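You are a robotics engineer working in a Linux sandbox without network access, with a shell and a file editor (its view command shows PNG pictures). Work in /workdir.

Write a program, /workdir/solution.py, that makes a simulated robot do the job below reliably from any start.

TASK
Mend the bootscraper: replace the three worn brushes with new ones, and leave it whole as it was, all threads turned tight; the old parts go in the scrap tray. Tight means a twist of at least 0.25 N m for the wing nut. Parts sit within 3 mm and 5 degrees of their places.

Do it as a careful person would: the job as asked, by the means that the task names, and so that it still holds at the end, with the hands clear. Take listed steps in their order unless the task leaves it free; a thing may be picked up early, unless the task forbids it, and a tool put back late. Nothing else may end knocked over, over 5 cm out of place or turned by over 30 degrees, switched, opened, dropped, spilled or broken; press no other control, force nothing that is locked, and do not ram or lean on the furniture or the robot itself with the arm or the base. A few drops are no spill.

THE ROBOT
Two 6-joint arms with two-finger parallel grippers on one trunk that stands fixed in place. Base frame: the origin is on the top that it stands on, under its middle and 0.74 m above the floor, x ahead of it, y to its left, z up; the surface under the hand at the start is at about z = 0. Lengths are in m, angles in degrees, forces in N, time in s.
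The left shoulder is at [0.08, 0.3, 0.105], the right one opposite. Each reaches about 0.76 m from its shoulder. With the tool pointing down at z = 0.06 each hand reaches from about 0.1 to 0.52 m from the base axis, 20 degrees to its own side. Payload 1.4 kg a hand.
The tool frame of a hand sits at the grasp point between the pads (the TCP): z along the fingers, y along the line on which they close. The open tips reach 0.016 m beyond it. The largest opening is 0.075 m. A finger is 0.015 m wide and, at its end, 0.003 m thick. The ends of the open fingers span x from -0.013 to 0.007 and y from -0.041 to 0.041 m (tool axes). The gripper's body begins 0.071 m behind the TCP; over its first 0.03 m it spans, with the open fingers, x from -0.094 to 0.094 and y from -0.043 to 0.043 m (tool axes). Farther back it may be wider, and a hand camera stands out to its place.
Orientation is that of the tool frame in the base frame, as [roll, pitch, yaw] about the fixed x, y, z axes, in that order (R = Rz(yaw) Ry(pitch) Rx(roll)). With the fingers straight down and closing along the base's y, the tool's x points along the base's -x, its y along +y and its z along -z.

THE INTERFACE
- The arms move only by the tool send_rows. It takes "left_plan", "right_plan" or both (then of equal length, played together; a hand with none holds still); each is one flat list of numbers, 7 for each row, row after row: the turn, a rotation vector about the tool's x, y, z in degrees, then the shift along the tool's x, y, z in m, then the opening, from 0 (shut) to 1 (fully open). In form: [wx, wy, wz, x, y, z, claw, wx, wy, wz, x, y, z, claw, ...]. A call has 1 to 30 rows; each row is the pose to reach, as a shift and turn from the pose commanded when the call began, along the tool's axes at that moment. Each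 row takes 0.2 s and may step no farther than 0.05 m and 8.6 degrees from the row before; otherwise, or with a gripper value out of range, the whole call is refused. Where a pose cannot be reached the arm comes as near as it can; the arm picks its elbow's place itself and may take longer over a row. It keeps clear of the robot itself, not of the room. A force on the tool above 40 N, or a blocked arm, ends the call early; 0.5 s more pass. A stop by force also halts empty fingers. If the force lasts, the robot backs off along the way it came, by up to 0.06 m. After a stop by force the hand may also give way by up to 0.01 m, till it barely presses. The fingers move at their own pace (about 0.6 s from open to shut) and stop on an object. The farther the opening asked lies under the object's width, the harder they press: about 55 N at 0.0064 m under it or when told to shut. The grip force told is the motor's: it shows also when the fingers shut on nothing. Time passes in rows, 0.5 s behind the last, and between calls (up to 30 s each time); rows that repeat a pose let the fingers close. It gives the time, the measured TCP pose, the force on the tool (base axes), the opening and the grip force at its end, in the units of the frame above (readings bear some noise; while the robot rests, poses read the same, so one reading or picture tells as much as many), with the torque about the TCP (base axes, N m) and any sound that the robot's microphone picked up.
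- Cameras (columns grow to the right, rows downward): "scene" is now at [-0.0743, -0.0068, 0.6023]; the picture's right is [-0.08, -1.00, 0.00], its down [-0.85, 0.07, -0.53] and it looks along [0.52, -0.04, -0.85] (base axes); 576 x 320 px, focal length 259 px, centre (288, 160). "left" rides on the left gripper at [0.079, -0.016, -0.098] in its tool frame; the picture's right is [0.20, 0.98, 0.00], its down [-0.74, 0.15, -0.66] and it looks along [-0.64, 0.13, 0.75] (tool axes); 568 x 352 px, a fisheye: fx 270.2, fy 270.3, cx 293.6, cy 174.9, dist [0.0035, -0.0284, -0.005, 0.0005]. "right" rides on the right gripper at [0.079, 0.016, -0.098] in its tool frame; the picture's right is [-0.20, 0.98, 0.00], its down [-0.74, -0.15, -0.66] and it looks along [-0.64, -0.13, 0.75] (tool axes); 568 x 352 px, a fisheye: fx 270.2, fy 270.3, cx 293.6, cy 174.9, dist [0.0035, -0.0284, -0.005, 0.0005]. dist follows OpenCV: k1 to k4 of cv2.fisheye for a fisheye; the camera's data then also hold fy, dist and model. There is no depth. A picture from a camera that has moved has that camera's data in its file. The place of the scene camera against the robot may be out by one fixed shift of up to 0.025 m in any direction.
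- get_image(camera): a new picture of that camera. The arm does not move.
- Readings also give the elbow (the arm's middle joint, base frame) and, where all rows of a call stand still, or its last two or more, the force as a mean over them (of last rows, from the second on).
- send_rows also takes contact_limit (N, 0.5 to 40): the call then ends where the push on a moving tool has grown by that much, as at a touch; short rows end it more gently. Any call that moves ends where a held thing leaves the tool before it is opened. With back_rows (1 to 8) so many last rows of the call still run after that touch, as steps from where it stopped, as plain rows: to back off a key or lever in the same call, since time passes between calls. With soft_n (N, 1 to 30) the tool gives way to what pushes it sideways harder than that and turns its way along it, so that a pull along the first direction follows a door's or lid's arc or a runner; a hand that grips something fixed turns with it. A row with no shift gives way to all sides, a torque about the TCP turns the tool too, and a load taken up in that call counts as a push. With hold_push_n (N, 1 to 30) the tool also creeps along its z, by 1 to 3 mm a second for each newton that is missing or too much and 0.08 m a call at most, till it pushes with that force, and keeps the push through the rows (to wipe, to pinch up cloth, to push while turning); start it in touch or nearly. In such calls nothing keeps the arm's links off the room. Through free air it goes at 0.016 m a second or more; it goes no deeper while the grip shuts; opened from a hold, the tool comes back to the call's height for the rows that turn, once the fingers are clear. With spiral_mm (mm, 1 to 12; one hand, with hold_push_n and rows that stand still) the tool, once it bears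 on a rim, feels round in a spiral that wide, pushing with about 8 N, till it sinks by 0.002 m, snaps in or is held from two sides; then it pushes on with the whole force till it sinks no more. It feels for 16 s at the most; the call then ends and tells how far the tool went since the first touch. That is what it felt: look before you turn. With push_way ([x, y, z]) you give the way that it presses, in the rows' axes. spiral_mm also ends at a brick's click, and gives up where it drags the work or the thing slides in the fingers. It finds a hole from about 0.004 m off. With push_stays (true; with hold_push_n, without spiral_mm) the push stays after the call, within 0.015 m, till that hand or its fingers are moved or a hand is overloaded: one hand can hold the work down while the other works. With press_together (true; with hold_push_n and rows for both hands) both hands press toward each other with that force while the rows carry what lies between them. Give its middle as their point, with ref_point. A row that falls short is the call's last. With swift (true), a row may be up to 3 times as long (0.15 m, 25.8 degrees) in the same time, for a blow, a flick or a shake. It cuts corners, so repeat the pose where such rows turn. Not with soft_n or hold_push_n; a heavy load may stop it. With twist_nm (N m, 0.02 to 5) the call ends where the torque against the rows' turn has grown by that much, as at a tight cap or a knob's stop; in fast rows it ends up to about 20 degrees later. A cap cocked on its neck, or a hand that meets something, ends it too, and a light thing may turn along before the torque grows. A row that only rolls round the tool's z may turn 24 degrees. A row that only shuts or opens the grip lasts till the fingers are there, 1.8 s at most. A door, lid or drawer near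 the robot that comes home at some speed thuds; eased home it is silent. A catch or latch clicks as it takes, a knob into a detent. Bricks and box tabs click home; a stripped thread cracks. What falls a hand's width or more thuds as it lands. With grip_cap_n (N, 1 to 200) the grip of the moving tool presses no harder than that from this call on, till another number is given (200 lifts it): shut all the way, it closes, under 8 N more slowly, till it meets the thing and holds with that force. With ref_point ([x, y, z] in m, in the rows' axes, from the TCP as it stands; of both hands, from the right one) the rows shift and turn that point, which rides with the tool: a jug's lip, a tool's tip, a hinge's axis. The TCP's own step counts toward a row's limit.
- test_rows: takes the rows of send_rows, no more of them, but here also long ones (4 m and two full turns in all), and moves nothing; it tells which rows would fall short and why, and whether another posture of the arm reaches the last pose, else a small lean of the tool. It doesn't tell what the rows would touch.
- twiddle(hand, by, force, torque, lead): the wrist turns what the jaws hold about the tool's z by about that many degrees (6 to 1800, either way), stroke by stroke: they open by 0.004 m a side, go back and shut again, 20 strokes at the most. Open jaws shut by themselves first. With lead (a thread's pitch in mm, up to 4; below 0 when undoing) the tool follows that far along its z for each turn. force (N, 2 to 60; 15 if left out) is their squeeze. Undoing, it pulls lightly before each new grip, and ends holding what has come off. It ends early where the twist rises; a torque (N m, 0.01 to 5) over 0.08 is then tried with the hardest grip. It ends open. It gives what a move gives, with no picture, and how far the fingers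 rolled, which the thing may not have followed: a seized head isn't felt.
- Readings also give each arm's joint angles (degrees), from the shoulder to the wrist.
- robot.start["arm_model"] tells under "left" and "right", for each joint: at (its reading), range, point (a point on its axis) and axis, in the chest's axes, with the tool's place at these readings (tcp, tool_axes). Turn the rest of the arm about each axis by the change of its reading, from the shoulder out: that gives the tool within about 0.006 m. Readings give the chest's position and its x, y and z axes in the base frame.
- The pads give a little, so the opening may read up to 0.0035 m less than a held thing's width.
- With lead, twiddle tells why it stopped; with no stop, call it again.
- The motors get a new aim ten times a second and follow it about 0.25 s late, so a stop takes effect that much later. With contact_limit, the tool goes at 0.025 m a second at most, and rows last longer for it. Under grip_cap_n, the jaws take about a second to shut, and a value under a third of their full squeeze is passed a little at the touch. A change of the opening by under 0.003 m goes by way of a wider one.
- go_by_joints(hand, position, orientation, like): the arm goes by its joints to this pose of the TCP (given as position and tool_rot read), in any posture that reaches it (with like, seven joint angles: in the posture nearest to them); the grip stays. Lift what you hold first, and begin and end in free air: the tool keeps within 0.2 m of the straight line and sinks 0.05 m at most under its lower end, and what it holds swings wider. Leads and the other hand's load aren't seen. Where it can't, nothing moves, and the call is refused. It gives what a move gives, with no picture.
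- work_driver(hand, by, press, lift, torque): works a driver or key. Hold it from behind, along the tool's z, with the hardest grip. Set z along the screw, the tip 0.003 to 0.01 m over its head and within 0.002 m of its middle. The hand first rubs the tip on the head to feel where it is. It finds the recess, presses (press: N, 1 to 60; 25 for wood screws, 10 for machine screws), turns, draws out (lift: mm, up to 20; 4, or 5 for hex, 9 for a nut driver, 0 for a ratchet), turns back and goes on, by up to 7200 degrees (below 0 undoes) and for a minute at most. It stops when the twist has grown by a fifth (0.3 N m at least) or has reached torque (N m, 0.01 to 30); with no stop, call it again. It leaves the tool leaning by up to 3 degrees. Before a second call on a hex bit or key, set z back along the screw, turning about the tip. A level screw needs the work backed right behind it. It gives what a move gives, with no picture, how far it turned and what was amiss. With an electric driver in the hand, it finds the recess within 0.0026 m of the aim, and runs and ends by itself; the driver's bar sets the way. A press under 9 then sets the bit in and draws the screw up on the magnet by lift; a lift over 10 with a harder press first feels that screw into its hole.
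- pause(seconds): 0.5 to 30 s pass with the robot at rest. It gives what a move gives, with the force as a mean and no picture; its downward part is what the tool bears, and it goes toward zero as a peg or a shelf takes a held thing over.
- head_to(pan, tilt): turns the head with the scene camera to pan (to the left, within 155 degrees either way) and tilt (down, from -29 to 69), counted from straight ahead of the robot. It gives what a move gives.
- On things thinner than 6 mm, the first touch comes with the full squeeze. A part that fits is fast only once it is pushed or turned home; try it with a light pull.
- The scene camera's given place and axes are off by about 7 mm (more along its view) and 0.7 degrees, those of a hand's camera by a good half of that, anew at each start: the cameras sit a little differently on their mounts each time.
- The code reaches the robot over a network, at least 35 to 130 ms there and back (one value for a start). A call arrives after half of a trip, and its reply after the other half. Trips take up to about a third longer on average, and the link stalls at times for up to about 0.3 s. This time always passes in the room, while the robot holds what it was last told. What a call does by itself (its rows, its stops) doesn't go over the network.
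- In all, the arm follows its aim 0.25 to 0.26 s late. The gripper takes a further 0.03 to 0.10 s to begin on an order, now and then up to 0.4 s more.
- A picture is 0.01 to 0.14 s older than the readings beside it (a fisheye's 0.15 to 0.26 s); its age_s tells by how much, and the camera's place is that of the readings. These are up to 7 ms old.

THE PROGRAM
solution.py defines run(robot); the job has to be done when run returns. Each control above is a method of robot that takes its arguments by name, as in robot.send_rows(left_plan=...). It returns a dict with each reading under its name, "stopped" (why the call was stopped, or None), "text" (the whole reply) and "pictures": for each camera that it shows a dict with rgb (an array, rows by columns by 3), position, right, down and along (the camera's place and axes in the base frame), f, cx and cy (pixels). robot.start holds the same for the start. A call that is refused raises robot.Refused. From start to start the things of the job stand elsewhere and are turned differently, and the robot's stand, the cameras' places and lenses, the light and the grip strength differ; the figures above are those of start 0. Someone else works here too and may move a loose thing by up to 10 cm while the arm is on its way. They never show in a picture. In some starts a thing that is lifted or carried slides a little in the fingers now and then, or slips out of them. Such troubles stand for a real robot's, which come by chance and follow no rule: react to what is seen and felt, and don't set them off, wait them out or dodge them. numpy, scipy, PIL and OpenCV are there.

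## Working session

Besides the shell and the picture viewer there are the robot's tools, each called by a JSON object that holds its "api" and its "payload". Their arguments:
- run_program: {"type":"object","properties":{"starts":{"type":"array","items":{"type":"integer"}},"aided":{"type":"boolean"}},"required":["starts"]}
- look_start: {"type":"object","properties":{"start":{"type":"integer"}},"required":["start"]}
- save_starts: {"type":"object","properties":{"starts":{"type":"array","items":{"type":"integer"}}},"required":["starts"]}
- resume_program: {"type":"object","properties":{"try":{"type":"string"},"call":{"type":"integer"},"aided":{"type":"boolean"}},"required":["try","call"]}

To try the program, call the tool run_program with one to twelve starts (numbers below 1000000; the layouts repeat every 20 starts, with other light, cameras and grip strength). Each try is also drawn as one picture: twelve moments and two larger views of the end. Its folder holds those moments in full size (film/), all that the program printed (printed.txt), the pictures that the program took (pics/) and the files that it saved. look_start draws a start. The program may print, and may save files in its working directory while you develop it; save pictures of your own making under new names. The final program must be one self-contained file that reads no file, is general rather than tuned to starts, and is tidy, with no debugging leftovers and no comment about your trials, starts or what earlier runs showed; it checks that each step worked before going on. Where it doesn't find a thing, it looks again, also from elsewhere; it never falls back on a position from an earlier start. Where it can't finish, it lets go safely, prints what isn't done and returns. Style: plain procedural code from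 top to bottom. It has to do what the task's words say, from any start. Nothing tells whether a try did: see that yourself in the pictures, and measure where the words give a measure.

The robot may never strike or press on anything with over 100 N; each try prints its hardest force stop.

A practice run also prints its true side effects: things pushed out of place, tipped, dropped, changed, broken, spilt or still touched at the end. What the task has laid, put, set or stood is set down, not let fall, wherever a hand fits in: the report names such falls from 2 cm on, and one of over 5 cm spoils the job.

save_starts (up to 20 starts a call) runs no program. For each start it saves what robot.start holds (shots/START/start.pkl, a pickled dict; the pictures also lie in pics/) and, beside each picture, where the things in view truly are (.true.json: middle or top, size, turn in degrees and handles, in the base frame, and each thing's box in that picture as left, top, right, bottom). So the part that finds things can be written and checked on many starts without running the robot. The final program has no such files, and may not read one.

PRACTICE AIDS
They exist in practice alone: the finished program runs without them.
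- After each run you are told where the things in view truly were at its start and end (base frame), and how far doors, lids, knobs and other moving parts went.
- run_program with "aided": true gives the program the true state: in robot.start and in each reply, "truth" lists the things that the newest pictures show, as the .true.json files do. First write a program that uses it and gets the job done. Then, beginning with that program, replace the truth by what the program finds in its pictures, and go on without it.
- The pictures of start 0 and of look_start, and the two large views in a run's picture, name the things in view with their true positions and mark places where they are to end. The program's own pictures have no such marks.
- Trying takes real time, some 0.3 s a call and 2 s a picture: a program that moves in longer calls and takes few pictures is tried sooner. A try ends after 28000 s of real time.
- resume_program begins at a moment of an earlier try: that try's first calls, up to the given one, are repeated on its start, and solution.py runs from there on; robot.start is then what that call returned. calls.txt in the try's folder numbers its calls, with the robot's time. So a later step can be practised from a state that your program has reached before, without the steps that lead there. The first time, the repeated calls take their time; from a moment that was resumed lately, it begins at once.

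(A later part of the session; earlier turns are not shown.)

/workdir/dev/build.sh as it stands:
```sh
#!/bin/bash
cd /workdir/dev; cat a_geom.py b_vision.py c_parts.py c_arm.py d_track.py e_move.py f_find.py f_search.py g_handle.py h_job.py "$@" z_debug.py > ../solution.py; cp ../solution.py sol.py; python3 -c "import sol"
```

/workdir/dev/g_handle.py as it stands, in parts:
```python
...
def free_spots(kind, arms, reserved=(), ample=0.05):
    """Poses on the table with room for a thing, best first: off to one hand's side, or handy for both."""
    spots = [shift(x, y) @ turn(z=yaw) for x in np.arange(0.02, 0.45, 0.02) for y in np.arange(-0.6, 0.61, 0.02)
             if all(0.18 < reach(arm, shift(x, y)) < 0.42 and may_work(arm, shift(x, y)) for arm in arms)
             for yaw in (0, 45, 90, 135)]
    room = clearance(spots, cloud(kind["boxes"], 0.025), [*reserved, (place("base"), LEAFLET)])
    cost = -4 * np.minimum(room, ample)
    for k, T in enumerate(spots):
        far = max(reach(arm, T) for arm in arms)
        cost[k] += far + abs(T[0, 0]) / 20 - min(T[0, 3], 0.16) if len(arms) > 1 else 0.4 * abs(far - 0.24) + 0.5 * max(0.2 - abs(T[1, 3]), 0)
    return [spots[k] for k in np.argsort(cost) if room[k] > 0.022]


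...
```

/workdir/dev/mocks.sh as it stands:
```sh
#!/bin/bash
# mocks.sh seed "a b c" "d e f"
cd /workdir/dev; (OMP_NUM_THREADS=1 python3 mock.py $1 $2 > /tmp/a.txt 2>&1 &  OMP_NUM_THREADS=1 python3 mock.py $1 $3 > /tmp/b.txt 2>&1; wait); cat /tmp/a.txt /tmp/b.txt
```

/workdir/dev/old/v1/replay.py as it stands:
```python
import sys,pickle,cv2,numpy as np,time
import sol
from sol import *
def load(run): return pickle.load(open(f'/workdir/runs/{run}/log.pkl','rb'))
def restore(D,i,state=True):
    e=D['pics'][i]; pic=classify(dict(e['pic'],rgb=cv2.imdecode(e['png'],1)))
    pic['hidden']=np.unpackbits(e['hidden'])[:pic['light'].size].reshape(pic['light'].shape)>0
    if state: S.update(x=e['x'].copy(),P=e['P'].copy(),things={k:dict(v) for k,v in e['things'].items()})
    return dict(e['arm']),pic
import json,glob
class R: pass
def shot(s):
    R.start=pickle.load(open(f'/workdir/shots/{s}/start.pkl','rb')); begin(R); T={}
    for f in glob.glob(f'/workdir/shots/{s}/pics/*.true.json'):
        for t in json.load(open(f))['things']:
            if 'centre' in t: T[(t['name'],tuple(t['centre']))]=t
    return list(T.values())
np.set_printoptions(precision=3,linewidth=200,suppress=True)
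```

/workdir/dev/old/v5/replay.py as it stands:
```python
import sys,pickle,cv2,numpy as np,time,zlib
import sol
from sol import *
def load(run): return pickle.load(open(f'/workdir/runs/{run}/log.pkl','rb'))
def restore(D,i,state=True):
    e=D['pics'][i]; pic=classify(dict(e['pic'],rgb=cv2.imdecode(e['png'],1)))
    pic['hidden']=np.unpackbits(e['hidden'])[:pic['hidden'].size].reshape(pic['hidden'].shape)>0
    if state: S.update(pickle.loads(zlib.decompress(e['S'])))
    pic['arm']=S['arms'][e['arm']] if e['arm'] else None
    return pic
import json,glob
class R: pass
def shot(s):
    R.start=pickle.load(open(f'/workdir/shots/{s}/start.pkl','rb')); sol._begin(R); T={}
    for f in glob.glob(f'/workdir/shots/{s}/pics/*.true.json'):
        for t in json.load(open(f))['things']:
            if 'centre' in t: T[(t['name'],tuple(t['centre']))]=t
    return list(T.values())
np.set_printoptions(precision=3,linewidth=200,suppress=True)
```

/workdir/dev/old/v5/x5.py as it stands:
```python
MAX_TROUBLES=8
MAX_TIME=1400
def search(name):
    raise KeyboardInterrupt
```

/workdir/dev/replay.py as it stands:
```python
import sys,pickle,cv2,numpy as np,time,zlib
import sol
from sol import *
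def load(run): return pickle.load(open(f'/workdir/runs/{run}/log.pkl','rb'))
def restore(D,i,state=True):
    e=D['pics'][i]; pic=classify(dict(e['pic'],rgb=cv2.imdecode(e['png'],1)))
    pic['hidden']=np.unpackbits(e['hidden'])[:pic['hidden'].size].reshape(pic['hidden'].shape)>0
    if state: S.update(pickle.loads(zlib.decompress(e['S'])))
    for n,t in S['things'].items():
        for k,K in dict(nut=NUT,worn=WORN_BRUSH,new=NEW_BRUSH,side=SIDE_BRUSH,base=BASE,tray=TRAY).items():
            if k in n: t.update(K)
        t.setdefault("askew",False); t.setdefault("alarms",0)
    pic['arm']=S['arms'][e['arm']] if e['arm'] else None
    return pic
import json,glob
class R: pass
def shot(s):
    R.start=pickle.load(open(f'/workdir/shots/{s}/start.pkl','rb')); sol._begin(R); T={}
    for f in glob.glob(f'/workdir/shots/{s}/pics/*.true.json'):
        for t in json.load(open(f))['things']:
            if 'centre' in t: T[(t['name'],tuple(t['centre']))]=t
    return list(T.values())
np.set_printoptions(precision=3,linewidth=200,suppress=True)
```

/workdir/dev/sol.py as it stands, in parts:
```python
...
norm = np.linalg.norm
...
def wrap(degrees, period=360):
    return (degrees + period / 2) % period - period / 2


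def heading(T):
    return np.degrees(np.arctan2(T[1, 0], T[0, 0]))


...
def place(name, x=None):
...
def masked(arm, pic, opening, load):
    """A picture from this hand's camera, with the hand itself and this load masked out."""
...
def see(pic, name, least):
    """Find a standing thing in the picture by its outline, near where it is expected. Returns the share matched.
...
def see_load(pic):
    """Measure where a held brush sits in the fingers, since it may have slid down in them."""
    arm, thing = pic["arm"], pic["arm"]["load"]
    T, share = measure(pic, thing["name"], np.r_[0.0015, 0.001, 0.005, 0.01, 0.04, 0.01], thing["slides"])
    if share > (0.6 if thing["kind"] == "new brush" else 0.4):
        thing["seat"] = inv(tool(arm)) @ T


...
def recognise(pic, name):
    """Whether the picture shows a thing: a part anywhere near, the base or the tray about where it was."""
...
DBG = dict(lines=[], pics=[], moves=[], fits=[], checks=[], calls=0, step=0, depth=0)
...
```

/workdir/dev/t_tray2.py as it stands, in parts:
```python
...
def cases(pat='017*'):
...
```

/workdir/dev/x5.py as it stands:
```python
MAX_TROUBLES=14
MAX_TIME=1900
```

View /workdir/pics/m.png

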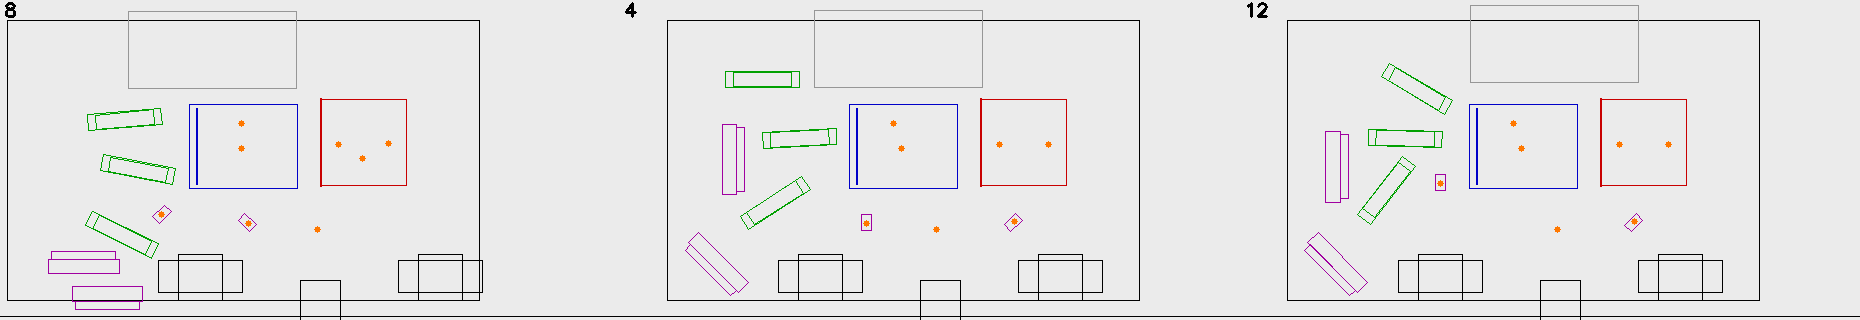

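```bash
cd /workdir/runs; for d in *start3 *start23 *start8 *start48 *start32 *start24 *start40 *start42; do [ -f $d/log.txt ] && echo $d $(grep ENDS $d/log.txt); done
```

```text
007_start3 ENDS {'left': np.float64(0.7850000000000003), 'right': np.float64(-0.40499999999999997)}
008_start3 ENDS {'left': np.float64(0.7850000000000003), 'right': np.float64(-0.40499999999999997)}
011_start23 ENDS {'left': np.float64(0.7650000000000002), 'right': np.float64(-0.425)}
017_start23 ENDS {'left': np.float64(0.7650000000000002), 'right': np.float64(-0.425)}
017_start48 ENDS {'left': np.float64(0.7850000000000003), 'right': np.float64(-0.42)}
011_start32 ENDS {'left': np.float64(0.6850000000000002), 'right': np.float64(-0.515)}
017_start32 ENDS {'left': np.float64(0.6850000000000002), 'right': np.float64(-0.515)}
011_start24 ENDS {'left': np.float64(0.7150000000000002), 'right': np.float64(-0.485)}
017_start24 ENDS {'left': np.float64(0.7150000000000002), 'right': np.float64(-0.485)}
012_start40 ENDS {'left': np.float64(0.4900000000000001), 'right': np.float64(-0.7250000000000002)}
013_start40
014_start40
015_start40
016_start40
012_start42 ENDS {'left': np.float64(0.5800000000000002), 'right': np.float64(-0.6100000000000002)}
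```

```bash
cd /workdir; python3 -c "
import cv2,numpy as np
a=[cv2.imread('shots/%d/pics/000_scene.png'%s) for s in (8,3)]
cv2.imwrite('pics/m2.png',np.hstack(a))"; ls shots/8/pics
```

```text
000_left.json
000_left.png
000_left.true.json
000_right.json
000_right.png
000_right.true.json
000_scene.json
000_scene.png
000_scene.true.json
```

View /workdir/pics/m2.png

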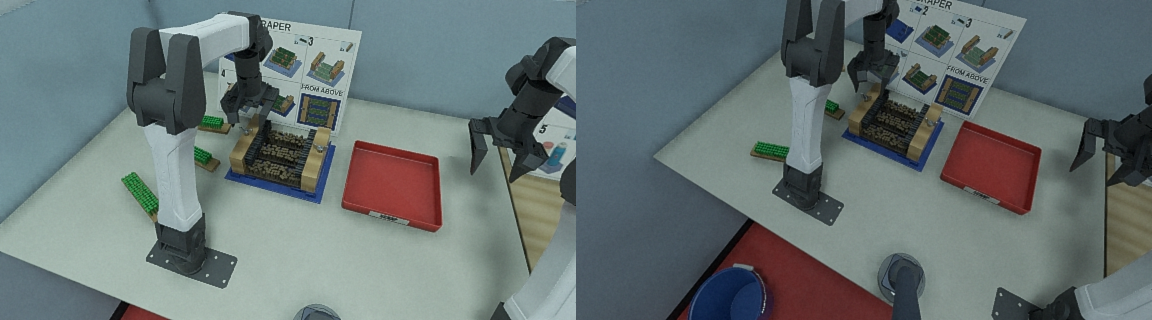

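```bash
cd /workdir/dev; sed -i 's/for y in np.arange(-0.6, 0.61, 0.02)/for y in np.arange(-0.7, 0.71, 0.02)/' g_handle.py; ./build.sh x5.py; timeout 575 ./mocks.sh 4 "8 3 4 12 0 1 6 10 13 14" "16 2 9 11 5 7 17 18 15 19" | grep -v ^Done | sed 's/{.*}//'; grep PARK /tmp/mock_{8,3,4,12}.txt
```

```text
start 8 t 587 cpu 38 leaf 34 elbow 330 q2 35 lack [-0.0, -0.0, -0.0] close []  | rs:l15 ls:l15 wb:l10 wb:r10 wb:l20 wb:l10 nb:l10 nb:l10 nb:l10 ls:l15 lw:l10 rs:l15 rw:l10 []
start 3 t 578 cpu 36 leaf 36 elbow 338 q2 34 lack [-0.0, -0.0, -0.0] close [3, 4, 5]  | rs:l15 ls:l15 wb:l10 wb:r10 wb:l20 wb:l10 nb:l10 nb:l10 nb:l10/10 ls:l15 lw:l10 rs:l15 rw:l10 []
start 4 t 578 cpu 35 leaf 21 elbow 298 q2 41 lack [-0.0, -0.0, -0.0] close []  | rs:l15 ls:l15 wb:r10 wb:r20 wb:l10 wb:r10 nb:l10 nb:l10 nb:l10/-5 ls:l15 lw:l10 rs:l15 rw:r15 []
start 12 t 567 cpu 39 leaf 43 elbow 345 q2 41 lack [-0.0, -0.0, -0.0] close []  | rs:r20 ls:l15 wb:r10 wb:r20 wb:l10 wb:r10 nb:l20 nb:l10 nb:l10 ls:l15 lw:l10 rs:r20 rw:r15 []
start 0 t 589 cpu 47 leaf 36 elbow 133 q2 41 lack [-0.0, -0.0, -0.0] close []  | rs:r15 ls:r15 wb:r10 wb:r10 wb:r10 nb:l10 nb:r10 nb:l10 nb:r10 nb:l20 ls:r15 lw:r15 rs:r15 rw:r10 []
start 1 t 572 cpu 47 leaf 36 elbow 160 q2 40 lack [-0.0, -0.0, -0.0] close []  | rs:r15 ls:r15 wb:r10 wb:r10 wb:r10 nb:r0 nb:l10 nb:r10 nb:l20 ls:r15 lw:r15 rs:r15 rw:r10 []
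start 6 t 562 cpu 45 leaf 31 elbow 164 q2 41 lack [-0.0, -0.0, -0.0] close [6]  | rs:r15 ls:r15 wb:r10 wb:r10 wb:r10 nb:l10 nb:r10 nb:r20 nb:l20 ls:r15 lw:r15 rs:r15 rw:r10 []
start 10 t 563 cpu 47 leaf 30 elbow 128 q2 41 lack [-0.0, -0.0, -0.0] close [6]  | rs:r15 ls:r15 wb:r10 wb:r10 wb:r10 nb:l10 nb:r10 nb:r20 nb:l20 ls:r15 lw:r15 rs:r15 rw:r10 []
start 13 t 593 cpu 47 leaf 27 elbow 119 q2 41 lack [-0.0, -0.0, -0.0] close []  | rs:r15 ls:r15 wb:r10 wb:r10 wb:r10 nb:l10 nb:r10 nb:l10 nb:r10 nb:l30/-10 ls:r15 lw:r15 rs:r15 rw:r10 []
start 14 t 542 cpu 47 leaf 30 elbow 157 q2 41 lack [-0.0, -0.0, -0.0] close []  | rs:r15 ls:r15 wb:r10 wb:r10 wb:r10 nb:r10 nb:r20 nb:l20 ls:r15 lw:r15 rs:r15 rw:r10 []
start 16 t 590 cpu 43 leaf 32 elbow 113 q2 41 lack [-0.0, -0.0, -0.0] close []  | rs:r15 ls:r15 wb:r10 wb:r10 wb:r10 nb:l10 nb:r10 nb:l10 nb:r10 nb:l20 ls:r15 lw:r15 rs:r15 rw:r10 []
start 2 t 572 cpu 34 leaf 26 elbow 262 q2 41 lack [-0.0, -0.0, -0.0] close []  | rs:r15 ls:l15 wb:r10 wb:r10 wb:r10 nb:l10 nb:r10 nb:l10 nb:l10 ls:l15 lw:l10 rs:r15 rw:r10 []
start 9 t 566 cpu 32 leaf 38 elbow 264 q2 41 lack [-0.0, -0.0, -0.0] close []  | rs:r15 ls:l15 wb:r10 wb:r10 wb:r10 nb:l10 nb:r10 nb:l10 nb:l10 ls:l15 lw:l10 rs:r15 rw:r10 []
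start 11 t 573 cpu 36 leaf 21 elbow 249 q2 42 lack [-0.0, -0.0, -0.0] close [4]  | rs:r15 ls:l15 wb:r10 wb:r10 wb:r10 nb:l10 nb:r10 nb:l10 nb:l10 ls:l15 lw:l10 rs:r15 rw:r10 []
start 5 t 580 cpu 37 leaf 31 elbow 187 q2 41 lack [-0.0, -0.0, -0.0] close [5]  | rs:r15 ls:l15 wb:r10 wb:r10 wb:r10 nb:l10 nb:r10 nb:l10 nb:l10 ls:l15 lw:l10 rs:r15 rw:r10 []
start 7 t 566 cpu 34 leaf 36 elbow 184 q2 41 lack [-0.0, -0.0, -0.0] close [5]  | rs:r15 ls:l15 wb:r10 wb:r10 wb:r10 nb:r20 nb:l10 nb:l10 ls:l15 lw:l10 rs:r15 rw:r10 []
start 17 t 581 cpu 38 leaf 36 elbow 152 q2 41 lack [-0.0, -0.0, -0.0] close [5]  | rs:r15 ls:l15 wb:r10 wb:r10 wb:r10 nb:l10 nb:r10 nb:l10 nb:l20 ls:l15 lw:l10 rs:r15 rw:r10 []
start 18 t 561 cpu 36 leaf 18 elbow 122 q2 51 lack [-0.0, -0.0, -0.0] close []  | rs:r15 ls:l15 wb:r10 wb:r10 wb:r10 nb:l20 nb:l10 nb:l10 ls:l15 lw:l10 rs:r15 rw:r10 []
start 15 t 567 cpu 49 leaf 25 elbow 126 q2 42 lack [-0.0, -0.0, -0.0] close [5]  | rs:r15 ls:r15 wb:r10 wb:r10 wb:r10 nb:l10 nb:r10 nb:r10 nb:l30 ls:r15 lw:r10 rs:r15 rw:r10 []
start 19 t 572 cpu 43 leaf 23 elbow 144 q2 44 lack [-0.0, -0.0, -0.0] close [5, 5]  | rs:r15 ls:r15 wb:r10 wb:r10 wb:r10 nb:l10 nb:r10 nb:l20 nb:l30 ls:r15 lw:r10 rs:r15 rw:r10 []
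/tmp/mock_8.txt:  PARK right wing nut [220. 400.] room 0.02
/tmp/mock_8.txt:  PARK right side brush [ 20. 540.] room 0.02
/tmp/mock_8.txt:  PARK left wing nut [100. 580.] room 0.02
/tmp/mock_8.txt:  PARK left side brush [180. 700.] room 0.02
/tmp/mock_8.txt:  PARK worn brush 1 [180.   0.] room 0.02
/tmp/mock_3.txt:  PARK right wing nut [200. 180.] room 0.02
/tmp/mock_3.txt:  PARK right side brush [240. 480.] room 0.02
/tmp/mock_3.txt:  PARK left wing nut [ 20. 540.] room 0.02
/tmp/mock_3.txt:  PARK left side brush [100. 660.] room 0.02
/tmp/mock_3.txt:  PARK worn brush 1 [180.   0.] room 0.02
/tmp/mock_4.txt:  PARK right wing nut [ 200. -180.] room 0.02
/tmp/mock_4.txt:  PARK right side brush [100. 560.] room 0.02
/tmp/mock_4.txt:  PARK left wing nut [200. 180.] room 0.02
/tmp/mock_4.txt:  PARK left side brush [360. 540.] room 0.02
/tmp/mock_4.txt:  PARK worn brush 3 [180.   0.] room 0.02
/tmp/mock_12.txt:  PARK right wing nut [ 200. -180.] room 0.02
/tmp/mock_12.txt:  PARK right side brush [ 280. -400.] room 0.02
/tmp/mock_12.txt:  PARK left wing nut [300. 300.] room 0.02
/tmp/mock_12.txt:  PARK left side brush [100. 560.] room 0.02
/tmp/mock_12.txt:  PARK worn brush 3 [180.   0.] room 0.02
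```

```bash
cd /workdir/dev; cat t_see.py t_tray2.py t_worn.py; python3 t_see.py 017_start35:18 017_start41:41 017_start41:42 017_start41:56 017_start32:49 017_start47:84 2>&1 | tail -40
```

```text
"""t_see.py run idx name : draw the expected outline (red) and the first fit (green)"""
from replay import *
def draw(D,i,name,sc=1.3):
    pic=restore(D,i); arm=pic['arm']
    if arm and arm['load']:
        if arm['load']['slides']: see_load(pic)
        pic=dict(masked(arm,pic,arm['gap'],arm['load']))
    im=cv2.resize(pic['rgb'][:,:,::-1],None,fx=sc,fy=sc,interpolation=cv2.INTER_CUBIC); im=(255*(im/255.)**.7).astype(np.uint8)
    T=inv(eye(pic))@place(name); pts=features(pic,name)[0](T)[0]
    for u in (pixels(pic,apply(T,pts))+.5)*sc-.5: cv2.circle(im,tuple(np.round(u*16).astype(int)),10,(0,255,255),-1,cv2.LINE_AA,4)
    DBG['fits'].clear(); s=see(pic,name,2)
    for j,uv,good in DBG['fits']:
        for u,g in zip((uv+.5)*sc-.5,good): cv2.circle(im,tuple(np.round(u*16).astype(int)),14,(0,255,0) if g else (0,0,255),-1,cv2.LINE_AA,4)
    im=np.ascontiguousarray(im[::-1,::-1]); cv2.putText(im,"%d %.2f"%(i,s),(4,16),0,.6,(0,255,255),2); return im
ims=[]
for a in sys.argv[1:]:
    run,i,name=(a+':base').split(':')[:3]; ims.append(draw(load(run),int(i),name))
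if len(ims)%2: ims.append(ims[0]*0)
cv2.imwrite('/workdir/pics/m.png',np.vstack([np.hstack(ims[i:i+2]) for i in range(0,len(ims),2)]))
from replay import *
import glob,os
def cases(pat='017*'):
  for r in sorted(glob.glob('/workdir/runs/'+pat)):
    D=load(os.path.basename(r)); tr=[t for m in D['moves'] for t in m['truth'] or [] if 'tray' in t['name']][0]
    for i,e in enumerate(D['pics']):
        if not e['arm']: continue
        S.update(pickle.loads(zlib.decompress(e['S']))); ld=S['arms'][e['arm']]['load']
        if 'tray' not in S['things'] or not(ld and ld['kind']=='worn brush' and norm((tool(S['arms'][e['arm']])-place('tray'))[:2,3])<.2): continue
        pic=restore(D,i); pic=masked(pic['arm'],pic,pic['arm']['gap'],pic['arm']['load'])
        for t in S['things'].values(): t.setdefault('askew',False)
        b0=place('base')[:2,3]-(np.array(tr['centre'][:2])-(.01,-.3))
        yield r[-11:],i,pic,np.array(tr['centre'][:2])+b0,tr
if __name__=='__main__':
  ims=[]
  for r,i,pic,c,tr in cases('017*[72]'):
    print(r,i,tr,(1000*(place('tray')[:2,3]-c)).round())
    im=cv2.resize((255*(pic['rgb'][:,:,::-1]/255.)**.7).astype(np.uint8),None,fx=1.3,fy=1.3)
    for z in 0,.035:
        P=np.array([(a*.11,b*.115,z) for t in np.linspace(-1,1,40) for a,b in((t,1),(t,-1),(1,t),(-1,t))])+[*c,0]
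        X=apply(inv(eye(pic)),P)
        for u in (pixels(pic,X)[in_view(pic,X)]+.5)*1.3-.5: cv2.circle(im,tuple(np.round(u*16).astype(int)),16,(0,255,0) if z else (255,0,0),-1,cv2.LINE_AA,4)
    ims.append(im[::-1,::-1])
  ims=ims[:6]
  cv2.imwrite('/workdir/pics/m.png',np.vstack([np.hstack(ims[i:i+2]) for i in range(0,len(ims),2)]))
from replay import *
import glob,re
def cases():
    for d in sorted(glob.glob('../runs/01[17]*')):
        run=d.split('/')[-1]; D=load(run); cur=None; name=None
        for k,l in enumerate(D['lines']):
            if l.startswith('GRIP'): name=re.match(r'GRIP (worn brush \d)?',l).group(1)
            if l.startswith(('STEP','STAND','TROUBLE')) or 'short' in l[:9]: name=None
            if l.startswith('PHOTO') and name and 'scene' not in l:
                i=int(l.split()[1]); pic=restore(D,i); t=S['things'][name]
                if t['host'] is None and not t['lost']: yield run,D,i,name,pic
if __name__=='__main__':
  ims=[]
  for run,D,i,name,pic in cases():
    for t in S['things'].values(): t.setdefault('askew',False)
    c=place(name)[:3,3]; tr=min([t for t in D['pics'][i]['truth'] if t['name'].startswith('worn')],key=lambda t:norm(c-t['centre']))
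    def err(T): return (1000*(T[:3,:3].T@(T[:3,3]-tr['centre']))[:2]*np.sign((inv(T)@eye(pic))[0,3])).round(1),round(wrap(heading(T)-tr['yaw'],180),1)
    e0=err(place(name)); sp=spots([pic],S['things'][name],c[:2],.05)
    if not sp: print(run,i,'none'); continue
    S['things'][name]['boxes']=[box((-0.092, 0.092), (-0.02, 0.02), (0, 0.014), WORN,.0015),box((-0.076, 0.076), (-0.02, 0.02), (0.014, 0.038), UNKNOWN)]
    put(name,sp[0],.01,4); DBG['fits'].clear()
    T,share=measure(pic,name,np.r_[.01,.005,.002,.01,.01,.05])
    print(run,i,'tilt',tr['tilt'],'prior',e0,'spot',err(sp[0]),'fit %.2f'%share,err(T))
    im=(255*(pic['rgb'][:,:,::-1]/255.)**.7).astype(np.uint8).copy()
    for j,uv,good in DBG['fits']:
        for u,g in zip(uv,good): cv2.circle(im,tuple(np.round(u*16).astype(int)),14,(0,255,0) if g else (0,0,255),-1,cv2.LINE_AA,4)
    ims.append(im[::-1,::-1][:,100:470])
  ims=ims[:12]
  while len(ims)%4: ims.append(ims[0]*0)
  cv2.imwrite('/workdir/pics/m.png',np.vstack([np.hstack(ims[i:i+4]) for i in range(0,len(ims),4)]))
```

View /workdir/pics/m.png

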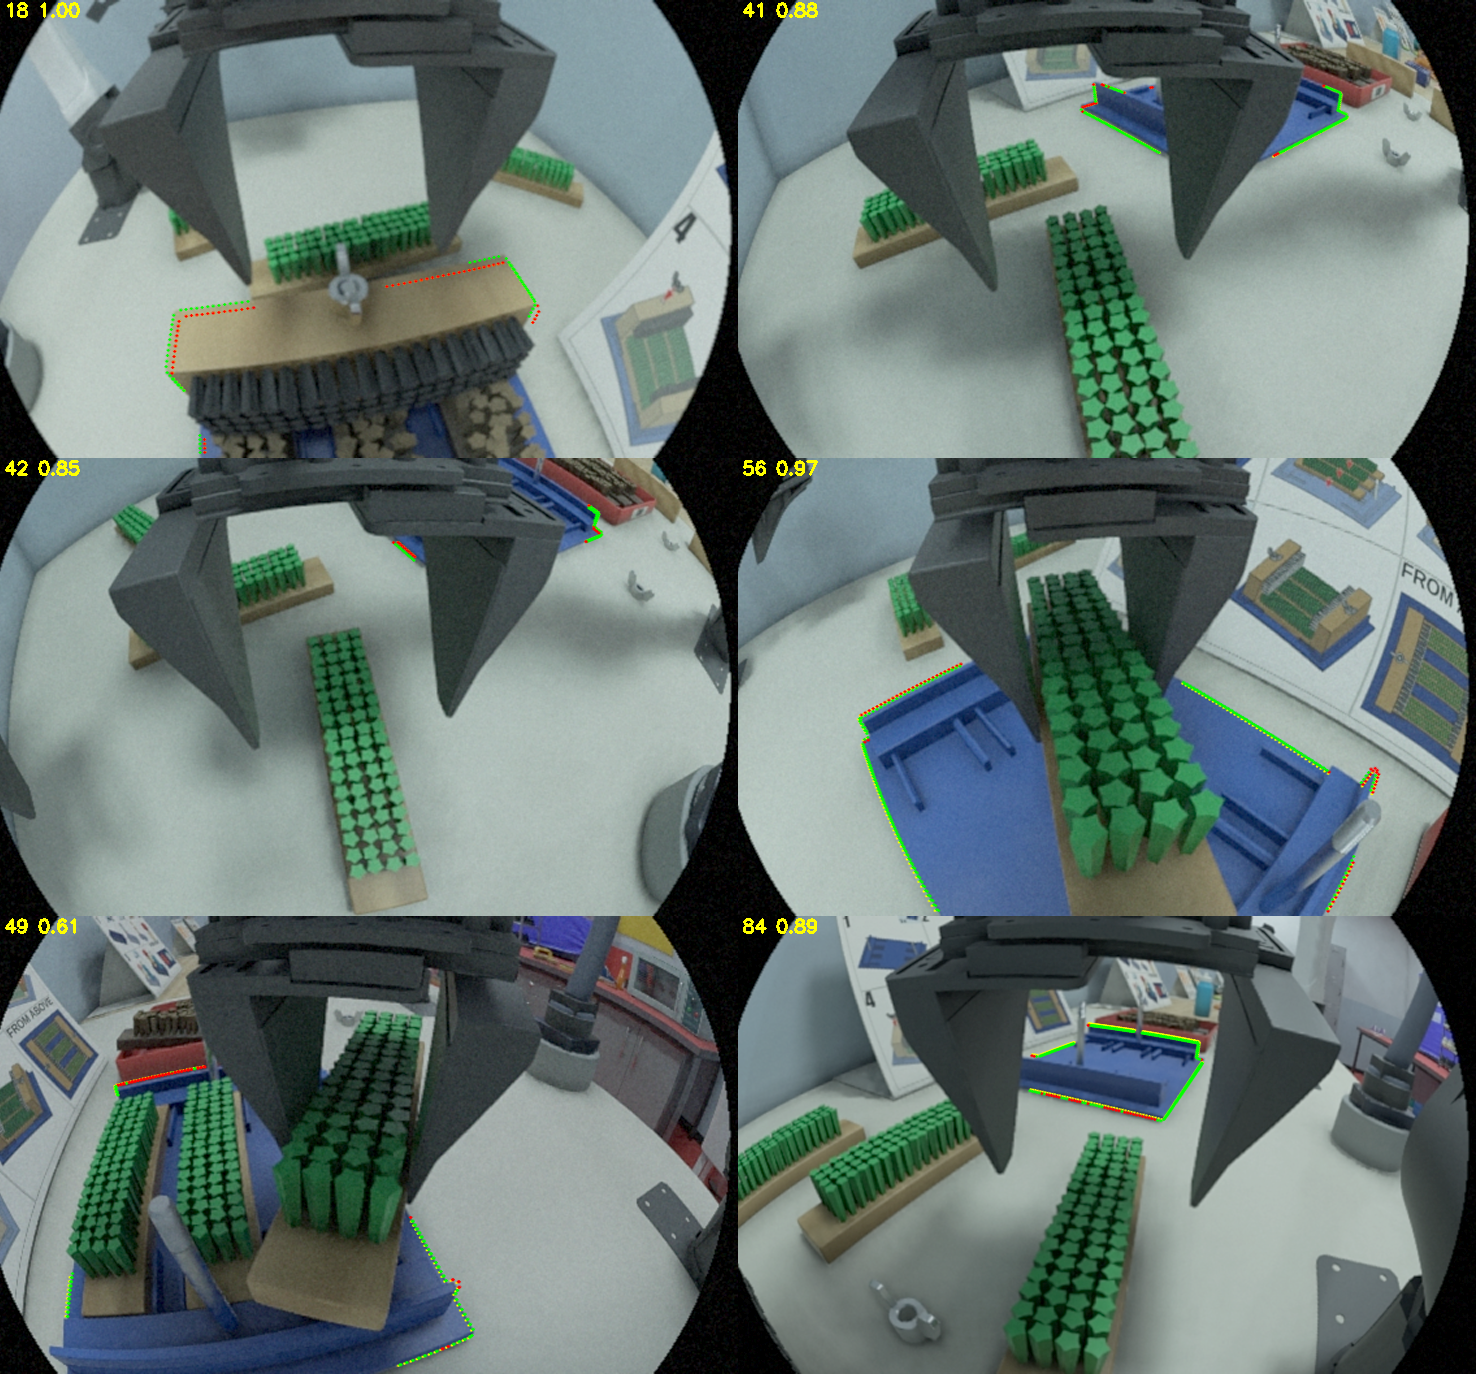

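```bash
cd /workdir/dev; cat > t_chk.py <<'EOF'
from replay import *
import t_tray2, t_worn
for a in '017_start35:18 017_start41:41 017_start41:42 017_start41:56 017_start32:49 017_start47:84'.split():
    run,i=a.split(':'); D=load(run); pic=restore(D,int(i)); arm=pic['arm']
    if arm['load']:
        if arm['load']['slides']: see_load(pic)
        pic=masked(arm,pic,arm['gap'],arm['load'])
    DBG['lines'].clear(); print(a,'%.2f'%see(pic,'base',.7),[l for l in DBG['lines'] if 'fit' in l])
print('tray')
for r,i,pic,c,tr in t_tray2.cases():
    DBG['lines'].clear(); e0=(1000*(place('tray')[:2,3]-c)).round(); ok=recognise(pic,'tray')
    print(r,i,e0,ok,(1000*(place('tray')[:2,3]-c)).round(),'%.1f'%wrap(heading(place('tray'))-tr['yaw'],90),[l.split()[1]+'/'+l.split()[3] for l in DBG['lines'] if 'fit' in l])
print('worn')
for run,D,i,name,pic in t_worn.cases():
    c=place(name)[:3,3]; tr=min([t for t in D['pics'][i]['truth'] if t['name'].startswith('worn')],key=lambda t:norm(c-t['centre']))
    def err(T): return (1000*(T[:3,:3].T@(T[:3,3]-tr['centre']))[:2]).round(1),round(wrap(heading(T)-tr['yaw'],180),1)
    DBG['lines'].clear(); e0=err(place(name)); ok=recognise(pic,name); print(run,i,e0,ok,err(place(name)),[l.split()[1]+'/'+l.split()[3] for l in DBG['lines'] if 'fit' in l])
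EOF
python3 t_chk.py
```

```text
017_start35:18 1.00 ['   fit 0.21 surprise 0.2 [ 0.  -0.2  0.3] [ 0. -0.  0.]', '   fit 1.00 surprise 3.4 [-1.6  2.4  2.8] [0.2 0.  0.3]']
017_start41:41 0.88 ['   fit 0.88 surprise 0.9 [0.6 0.4 0. ] [-0.  -0.   0.1]']
017_start41:42 0.85 ['   fit 0.71 surprise 0.1 [-0.2 -0.  -0.1] [ 0.  0. -0.]', '   fit 0.85 surprise 1.1 [ 0.3  3.3 -1.7] [0.2 0.1 0.1]']
017_start41:56 0.97 ['   fit 0.65 surprise 2.9 [1.1 0.  0.3] [-0.  -0.2 -0. ]', '   fit 0.97 surprise 2.5 [ 1.4  0.8 -0.9] [-0.2 -0.5  0.4]']
017_start32:49 0.61 ['   fit 0.61 surprise 2.2 [-1.  -0.1 -0.3] [0.  0.2 0. ]', '   fit 0.62 surprise 0.3 [-1.2 -0.1 -0.6] [0.1 0.1 0. ]']
017_start47:84 0.89 ['   fit 0.89 surprise 2.6 [ 0.5  1.  -2.1] [0.3 0.  0.1]']
tray
017_start23 27 [ 4. -1.] True [ 1. -1.] 0.4 ['0.73/5.5', '0.72/4.4']
017_start23 30 [5. 0.] True [1. 0.] 0.3 ['0.80/32.0', '0.80/5.7']
017_start23 33 [ 6. -1.] True [-0. -4.] 0.3 ['0.95/3.3']
017_start24 45 [ 3. -2.] True [1. 1.] 0.0 ['0.96/0.5']
017_start24 50 [-3. -1.] True [0. 0.] -0.3 ['0.90/3.7']
017_start24 55 [ 6. -1.] True [3. 4.] -0.4 ['0.85/3.4']
017_start32 28 [ 6. -1.] True [-0.  1.] 0.4 ['0.95/6.5']
017_start32 31 [-10.  -3.] True [-0. -1.] -0.3 ['0.82/6.5', '0.82/3.8']
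017_start32 36 [ 5. -2.] True [3. 4.] -0.2 ['0.79/8.9', '0.79/2.9']
017_start37 28 [8. 1.] True [2. 1.] 0.6 ['0.93/4.3']
017_start37 31 [5. 3.] True [3. 2.] -0.4 ['0.91/18.3']
017_start37 34 [ 8. -3.] True [4. 1.] -0.2 ['0.54/1.7', '0.84/5.4']
017_start41 31 [7. 0.] True [1. 3.] 0.4 ['0.92/2.3']
017_start41 34 [-5. -1.] True [2. 4.] 0.2 ['0.91/23.7']
017_start41 37 [8. 1.] True [5. 4.] -0.2 ['0.82/20.1', '0.79/3.9']
017_start47 76 [ 7. -2.] True [0. 2.] 0.2 ['0.90/2.7']
017_start47 79 [4. 3.] True [1. 3.] -0.6 ['0.93/27.0']
017_start47 82 [ 6. -3.] True [ 4. -9.] -1.3 ['0.70/2.3', '0.72/1.8']
017_start48 103 [2. 0.] True [-0.  1.] -3.9 ['0.91/1.4']
017_start48 106 [-7. -2.] True [-2.  1.] -0.1 ['0.44/4.2', '0.89/7.6']
017_start48 120 [6. 1.] True [  5. -10.] -1.3 ['0.70/15.6', '0.70/12.9']
017_start48 121 [6. 1.] True [ -4. -11.] -1.0 ['0.67/18.1', '0.66/14.2']
worn
017_start24 33 (array([-9.2,  3.4]), np.float64(1.7)) True (array([0.3, 2.8]), np.float64(-0.5)) ['1.00/0.0', '1.00/1.1']
017_start24 34 (array([ 9.4, -0.5]), np.float64(1.0)) True (array([6.2, 3.2]), np.float64(-3.0)) ['1.00/0.0', '0.00/0.0', '0.00/0.0']
017_start24 43 (array([ 1.7, -2. ]), np.float64(-1.4)) True (array([ 0.2, -2.5]), np.float64(-0.4)) ['1.00/0.0', '1.00/1.6']
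017_start24 44 (array([-10.8,   1.5]), np.float64(1.0)) True (array([-7.8, -1.7]), np.float64(1.0)) ['1.00/0.0', '0.00/0.0', '0.00/0.0']
017_start24 53 (array([-0.7, -0.6]), np.float64(-0.0)) True (array([-0.4,  1. ]), np.float64(0.1)) ['1.00/0.0', '0.79/1.0', '0.79/0.9']
017_start24 54 (array([-10. ,  -0.6]), np.float64(0.0)) True (array([-6.9, -0.6]), np.float64(0.0)) ['1.00/0.0', '0.00/0.0', '0.00/0.0']
017_start32 34 (array([-0.6, -1. ]), np.float64(0.0)) True (array([-0.4, -1.5]), np.float64(0.3)) ['1.00/0.0', '0.83/0.9', '0.83/0.9']
017_start32 35 (array([-10.,  -1.]), np.float64(0.0)) True (array([-3.7, -1. ]), np.float64(0.0)) ['1.00/0.0', '0.00/0.0', '0.00/0.0']
017_start41 29 (array([-1.8, -0.4]), np.float64(-1.3)) True (array([-2.5,  0.2]), np.float64(0.2)) ['1.00/0.0', '0.93/0.8']
017_start41 30 (array([-11.1,  -0.3]), np.float64(0.0)) True (array([-8. , -0.3]), np.float64(0.0)) ['1.00/0.0', '0.00/0.0', '0.00/0.0']
017_start48 99 (array([-12.5,  20.7]), np.float64(-1.4)) True (array([ 5.8, 17.9]), np.float64(-3.0)) ['1.00/0.0', '0.45/9.3', '0.41/8.6']
017_start48 100 (array([ 5.8, 17.9]), np.float64(-3.0)) True (array([-16.2,  20.2]), np.float64(-3.0)) ['1.00/0.0', '0.00/0.0', '0.00/0.0']
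017_start48 101 (array([ 5.8, 17.9]), np.float64(-3.0)) True (array([15. , 21.6]), np.float64(-1.9)) ['1.00/0.0', '0.66/4.8', '0.66/4.5']
017_start48 102 (array([-6.9, 23.7]), np.float64(-3.0)) True (array([ 2.5, 20.9]), np.float64(-3.0)) ['1.00/0.0', '0.00/0.0', '0.00/0.0']
017_start48 118 (array([  5.8, -22.2]), np.float64(-1.6)) True (array([ 21.1, -18.6]), np.float64(-1.0)) ['1.00/0.0', '0.48/0.1', '0.48/0.1']
017_start48 119 (array([ 21.1, -18.6]), np.float64(-1.0)) True (array([ 24.2, -18.5]), np.float64(-1.0)) ['1.00/0.0', '0.00/0.0', '0.00/0.0']
```

```bash
cd /workdir/dev; mkdir -p old/v8; cp [a-h]_*.py old/v8/; ./build.sh x5.py
```

```text
(no output)
```

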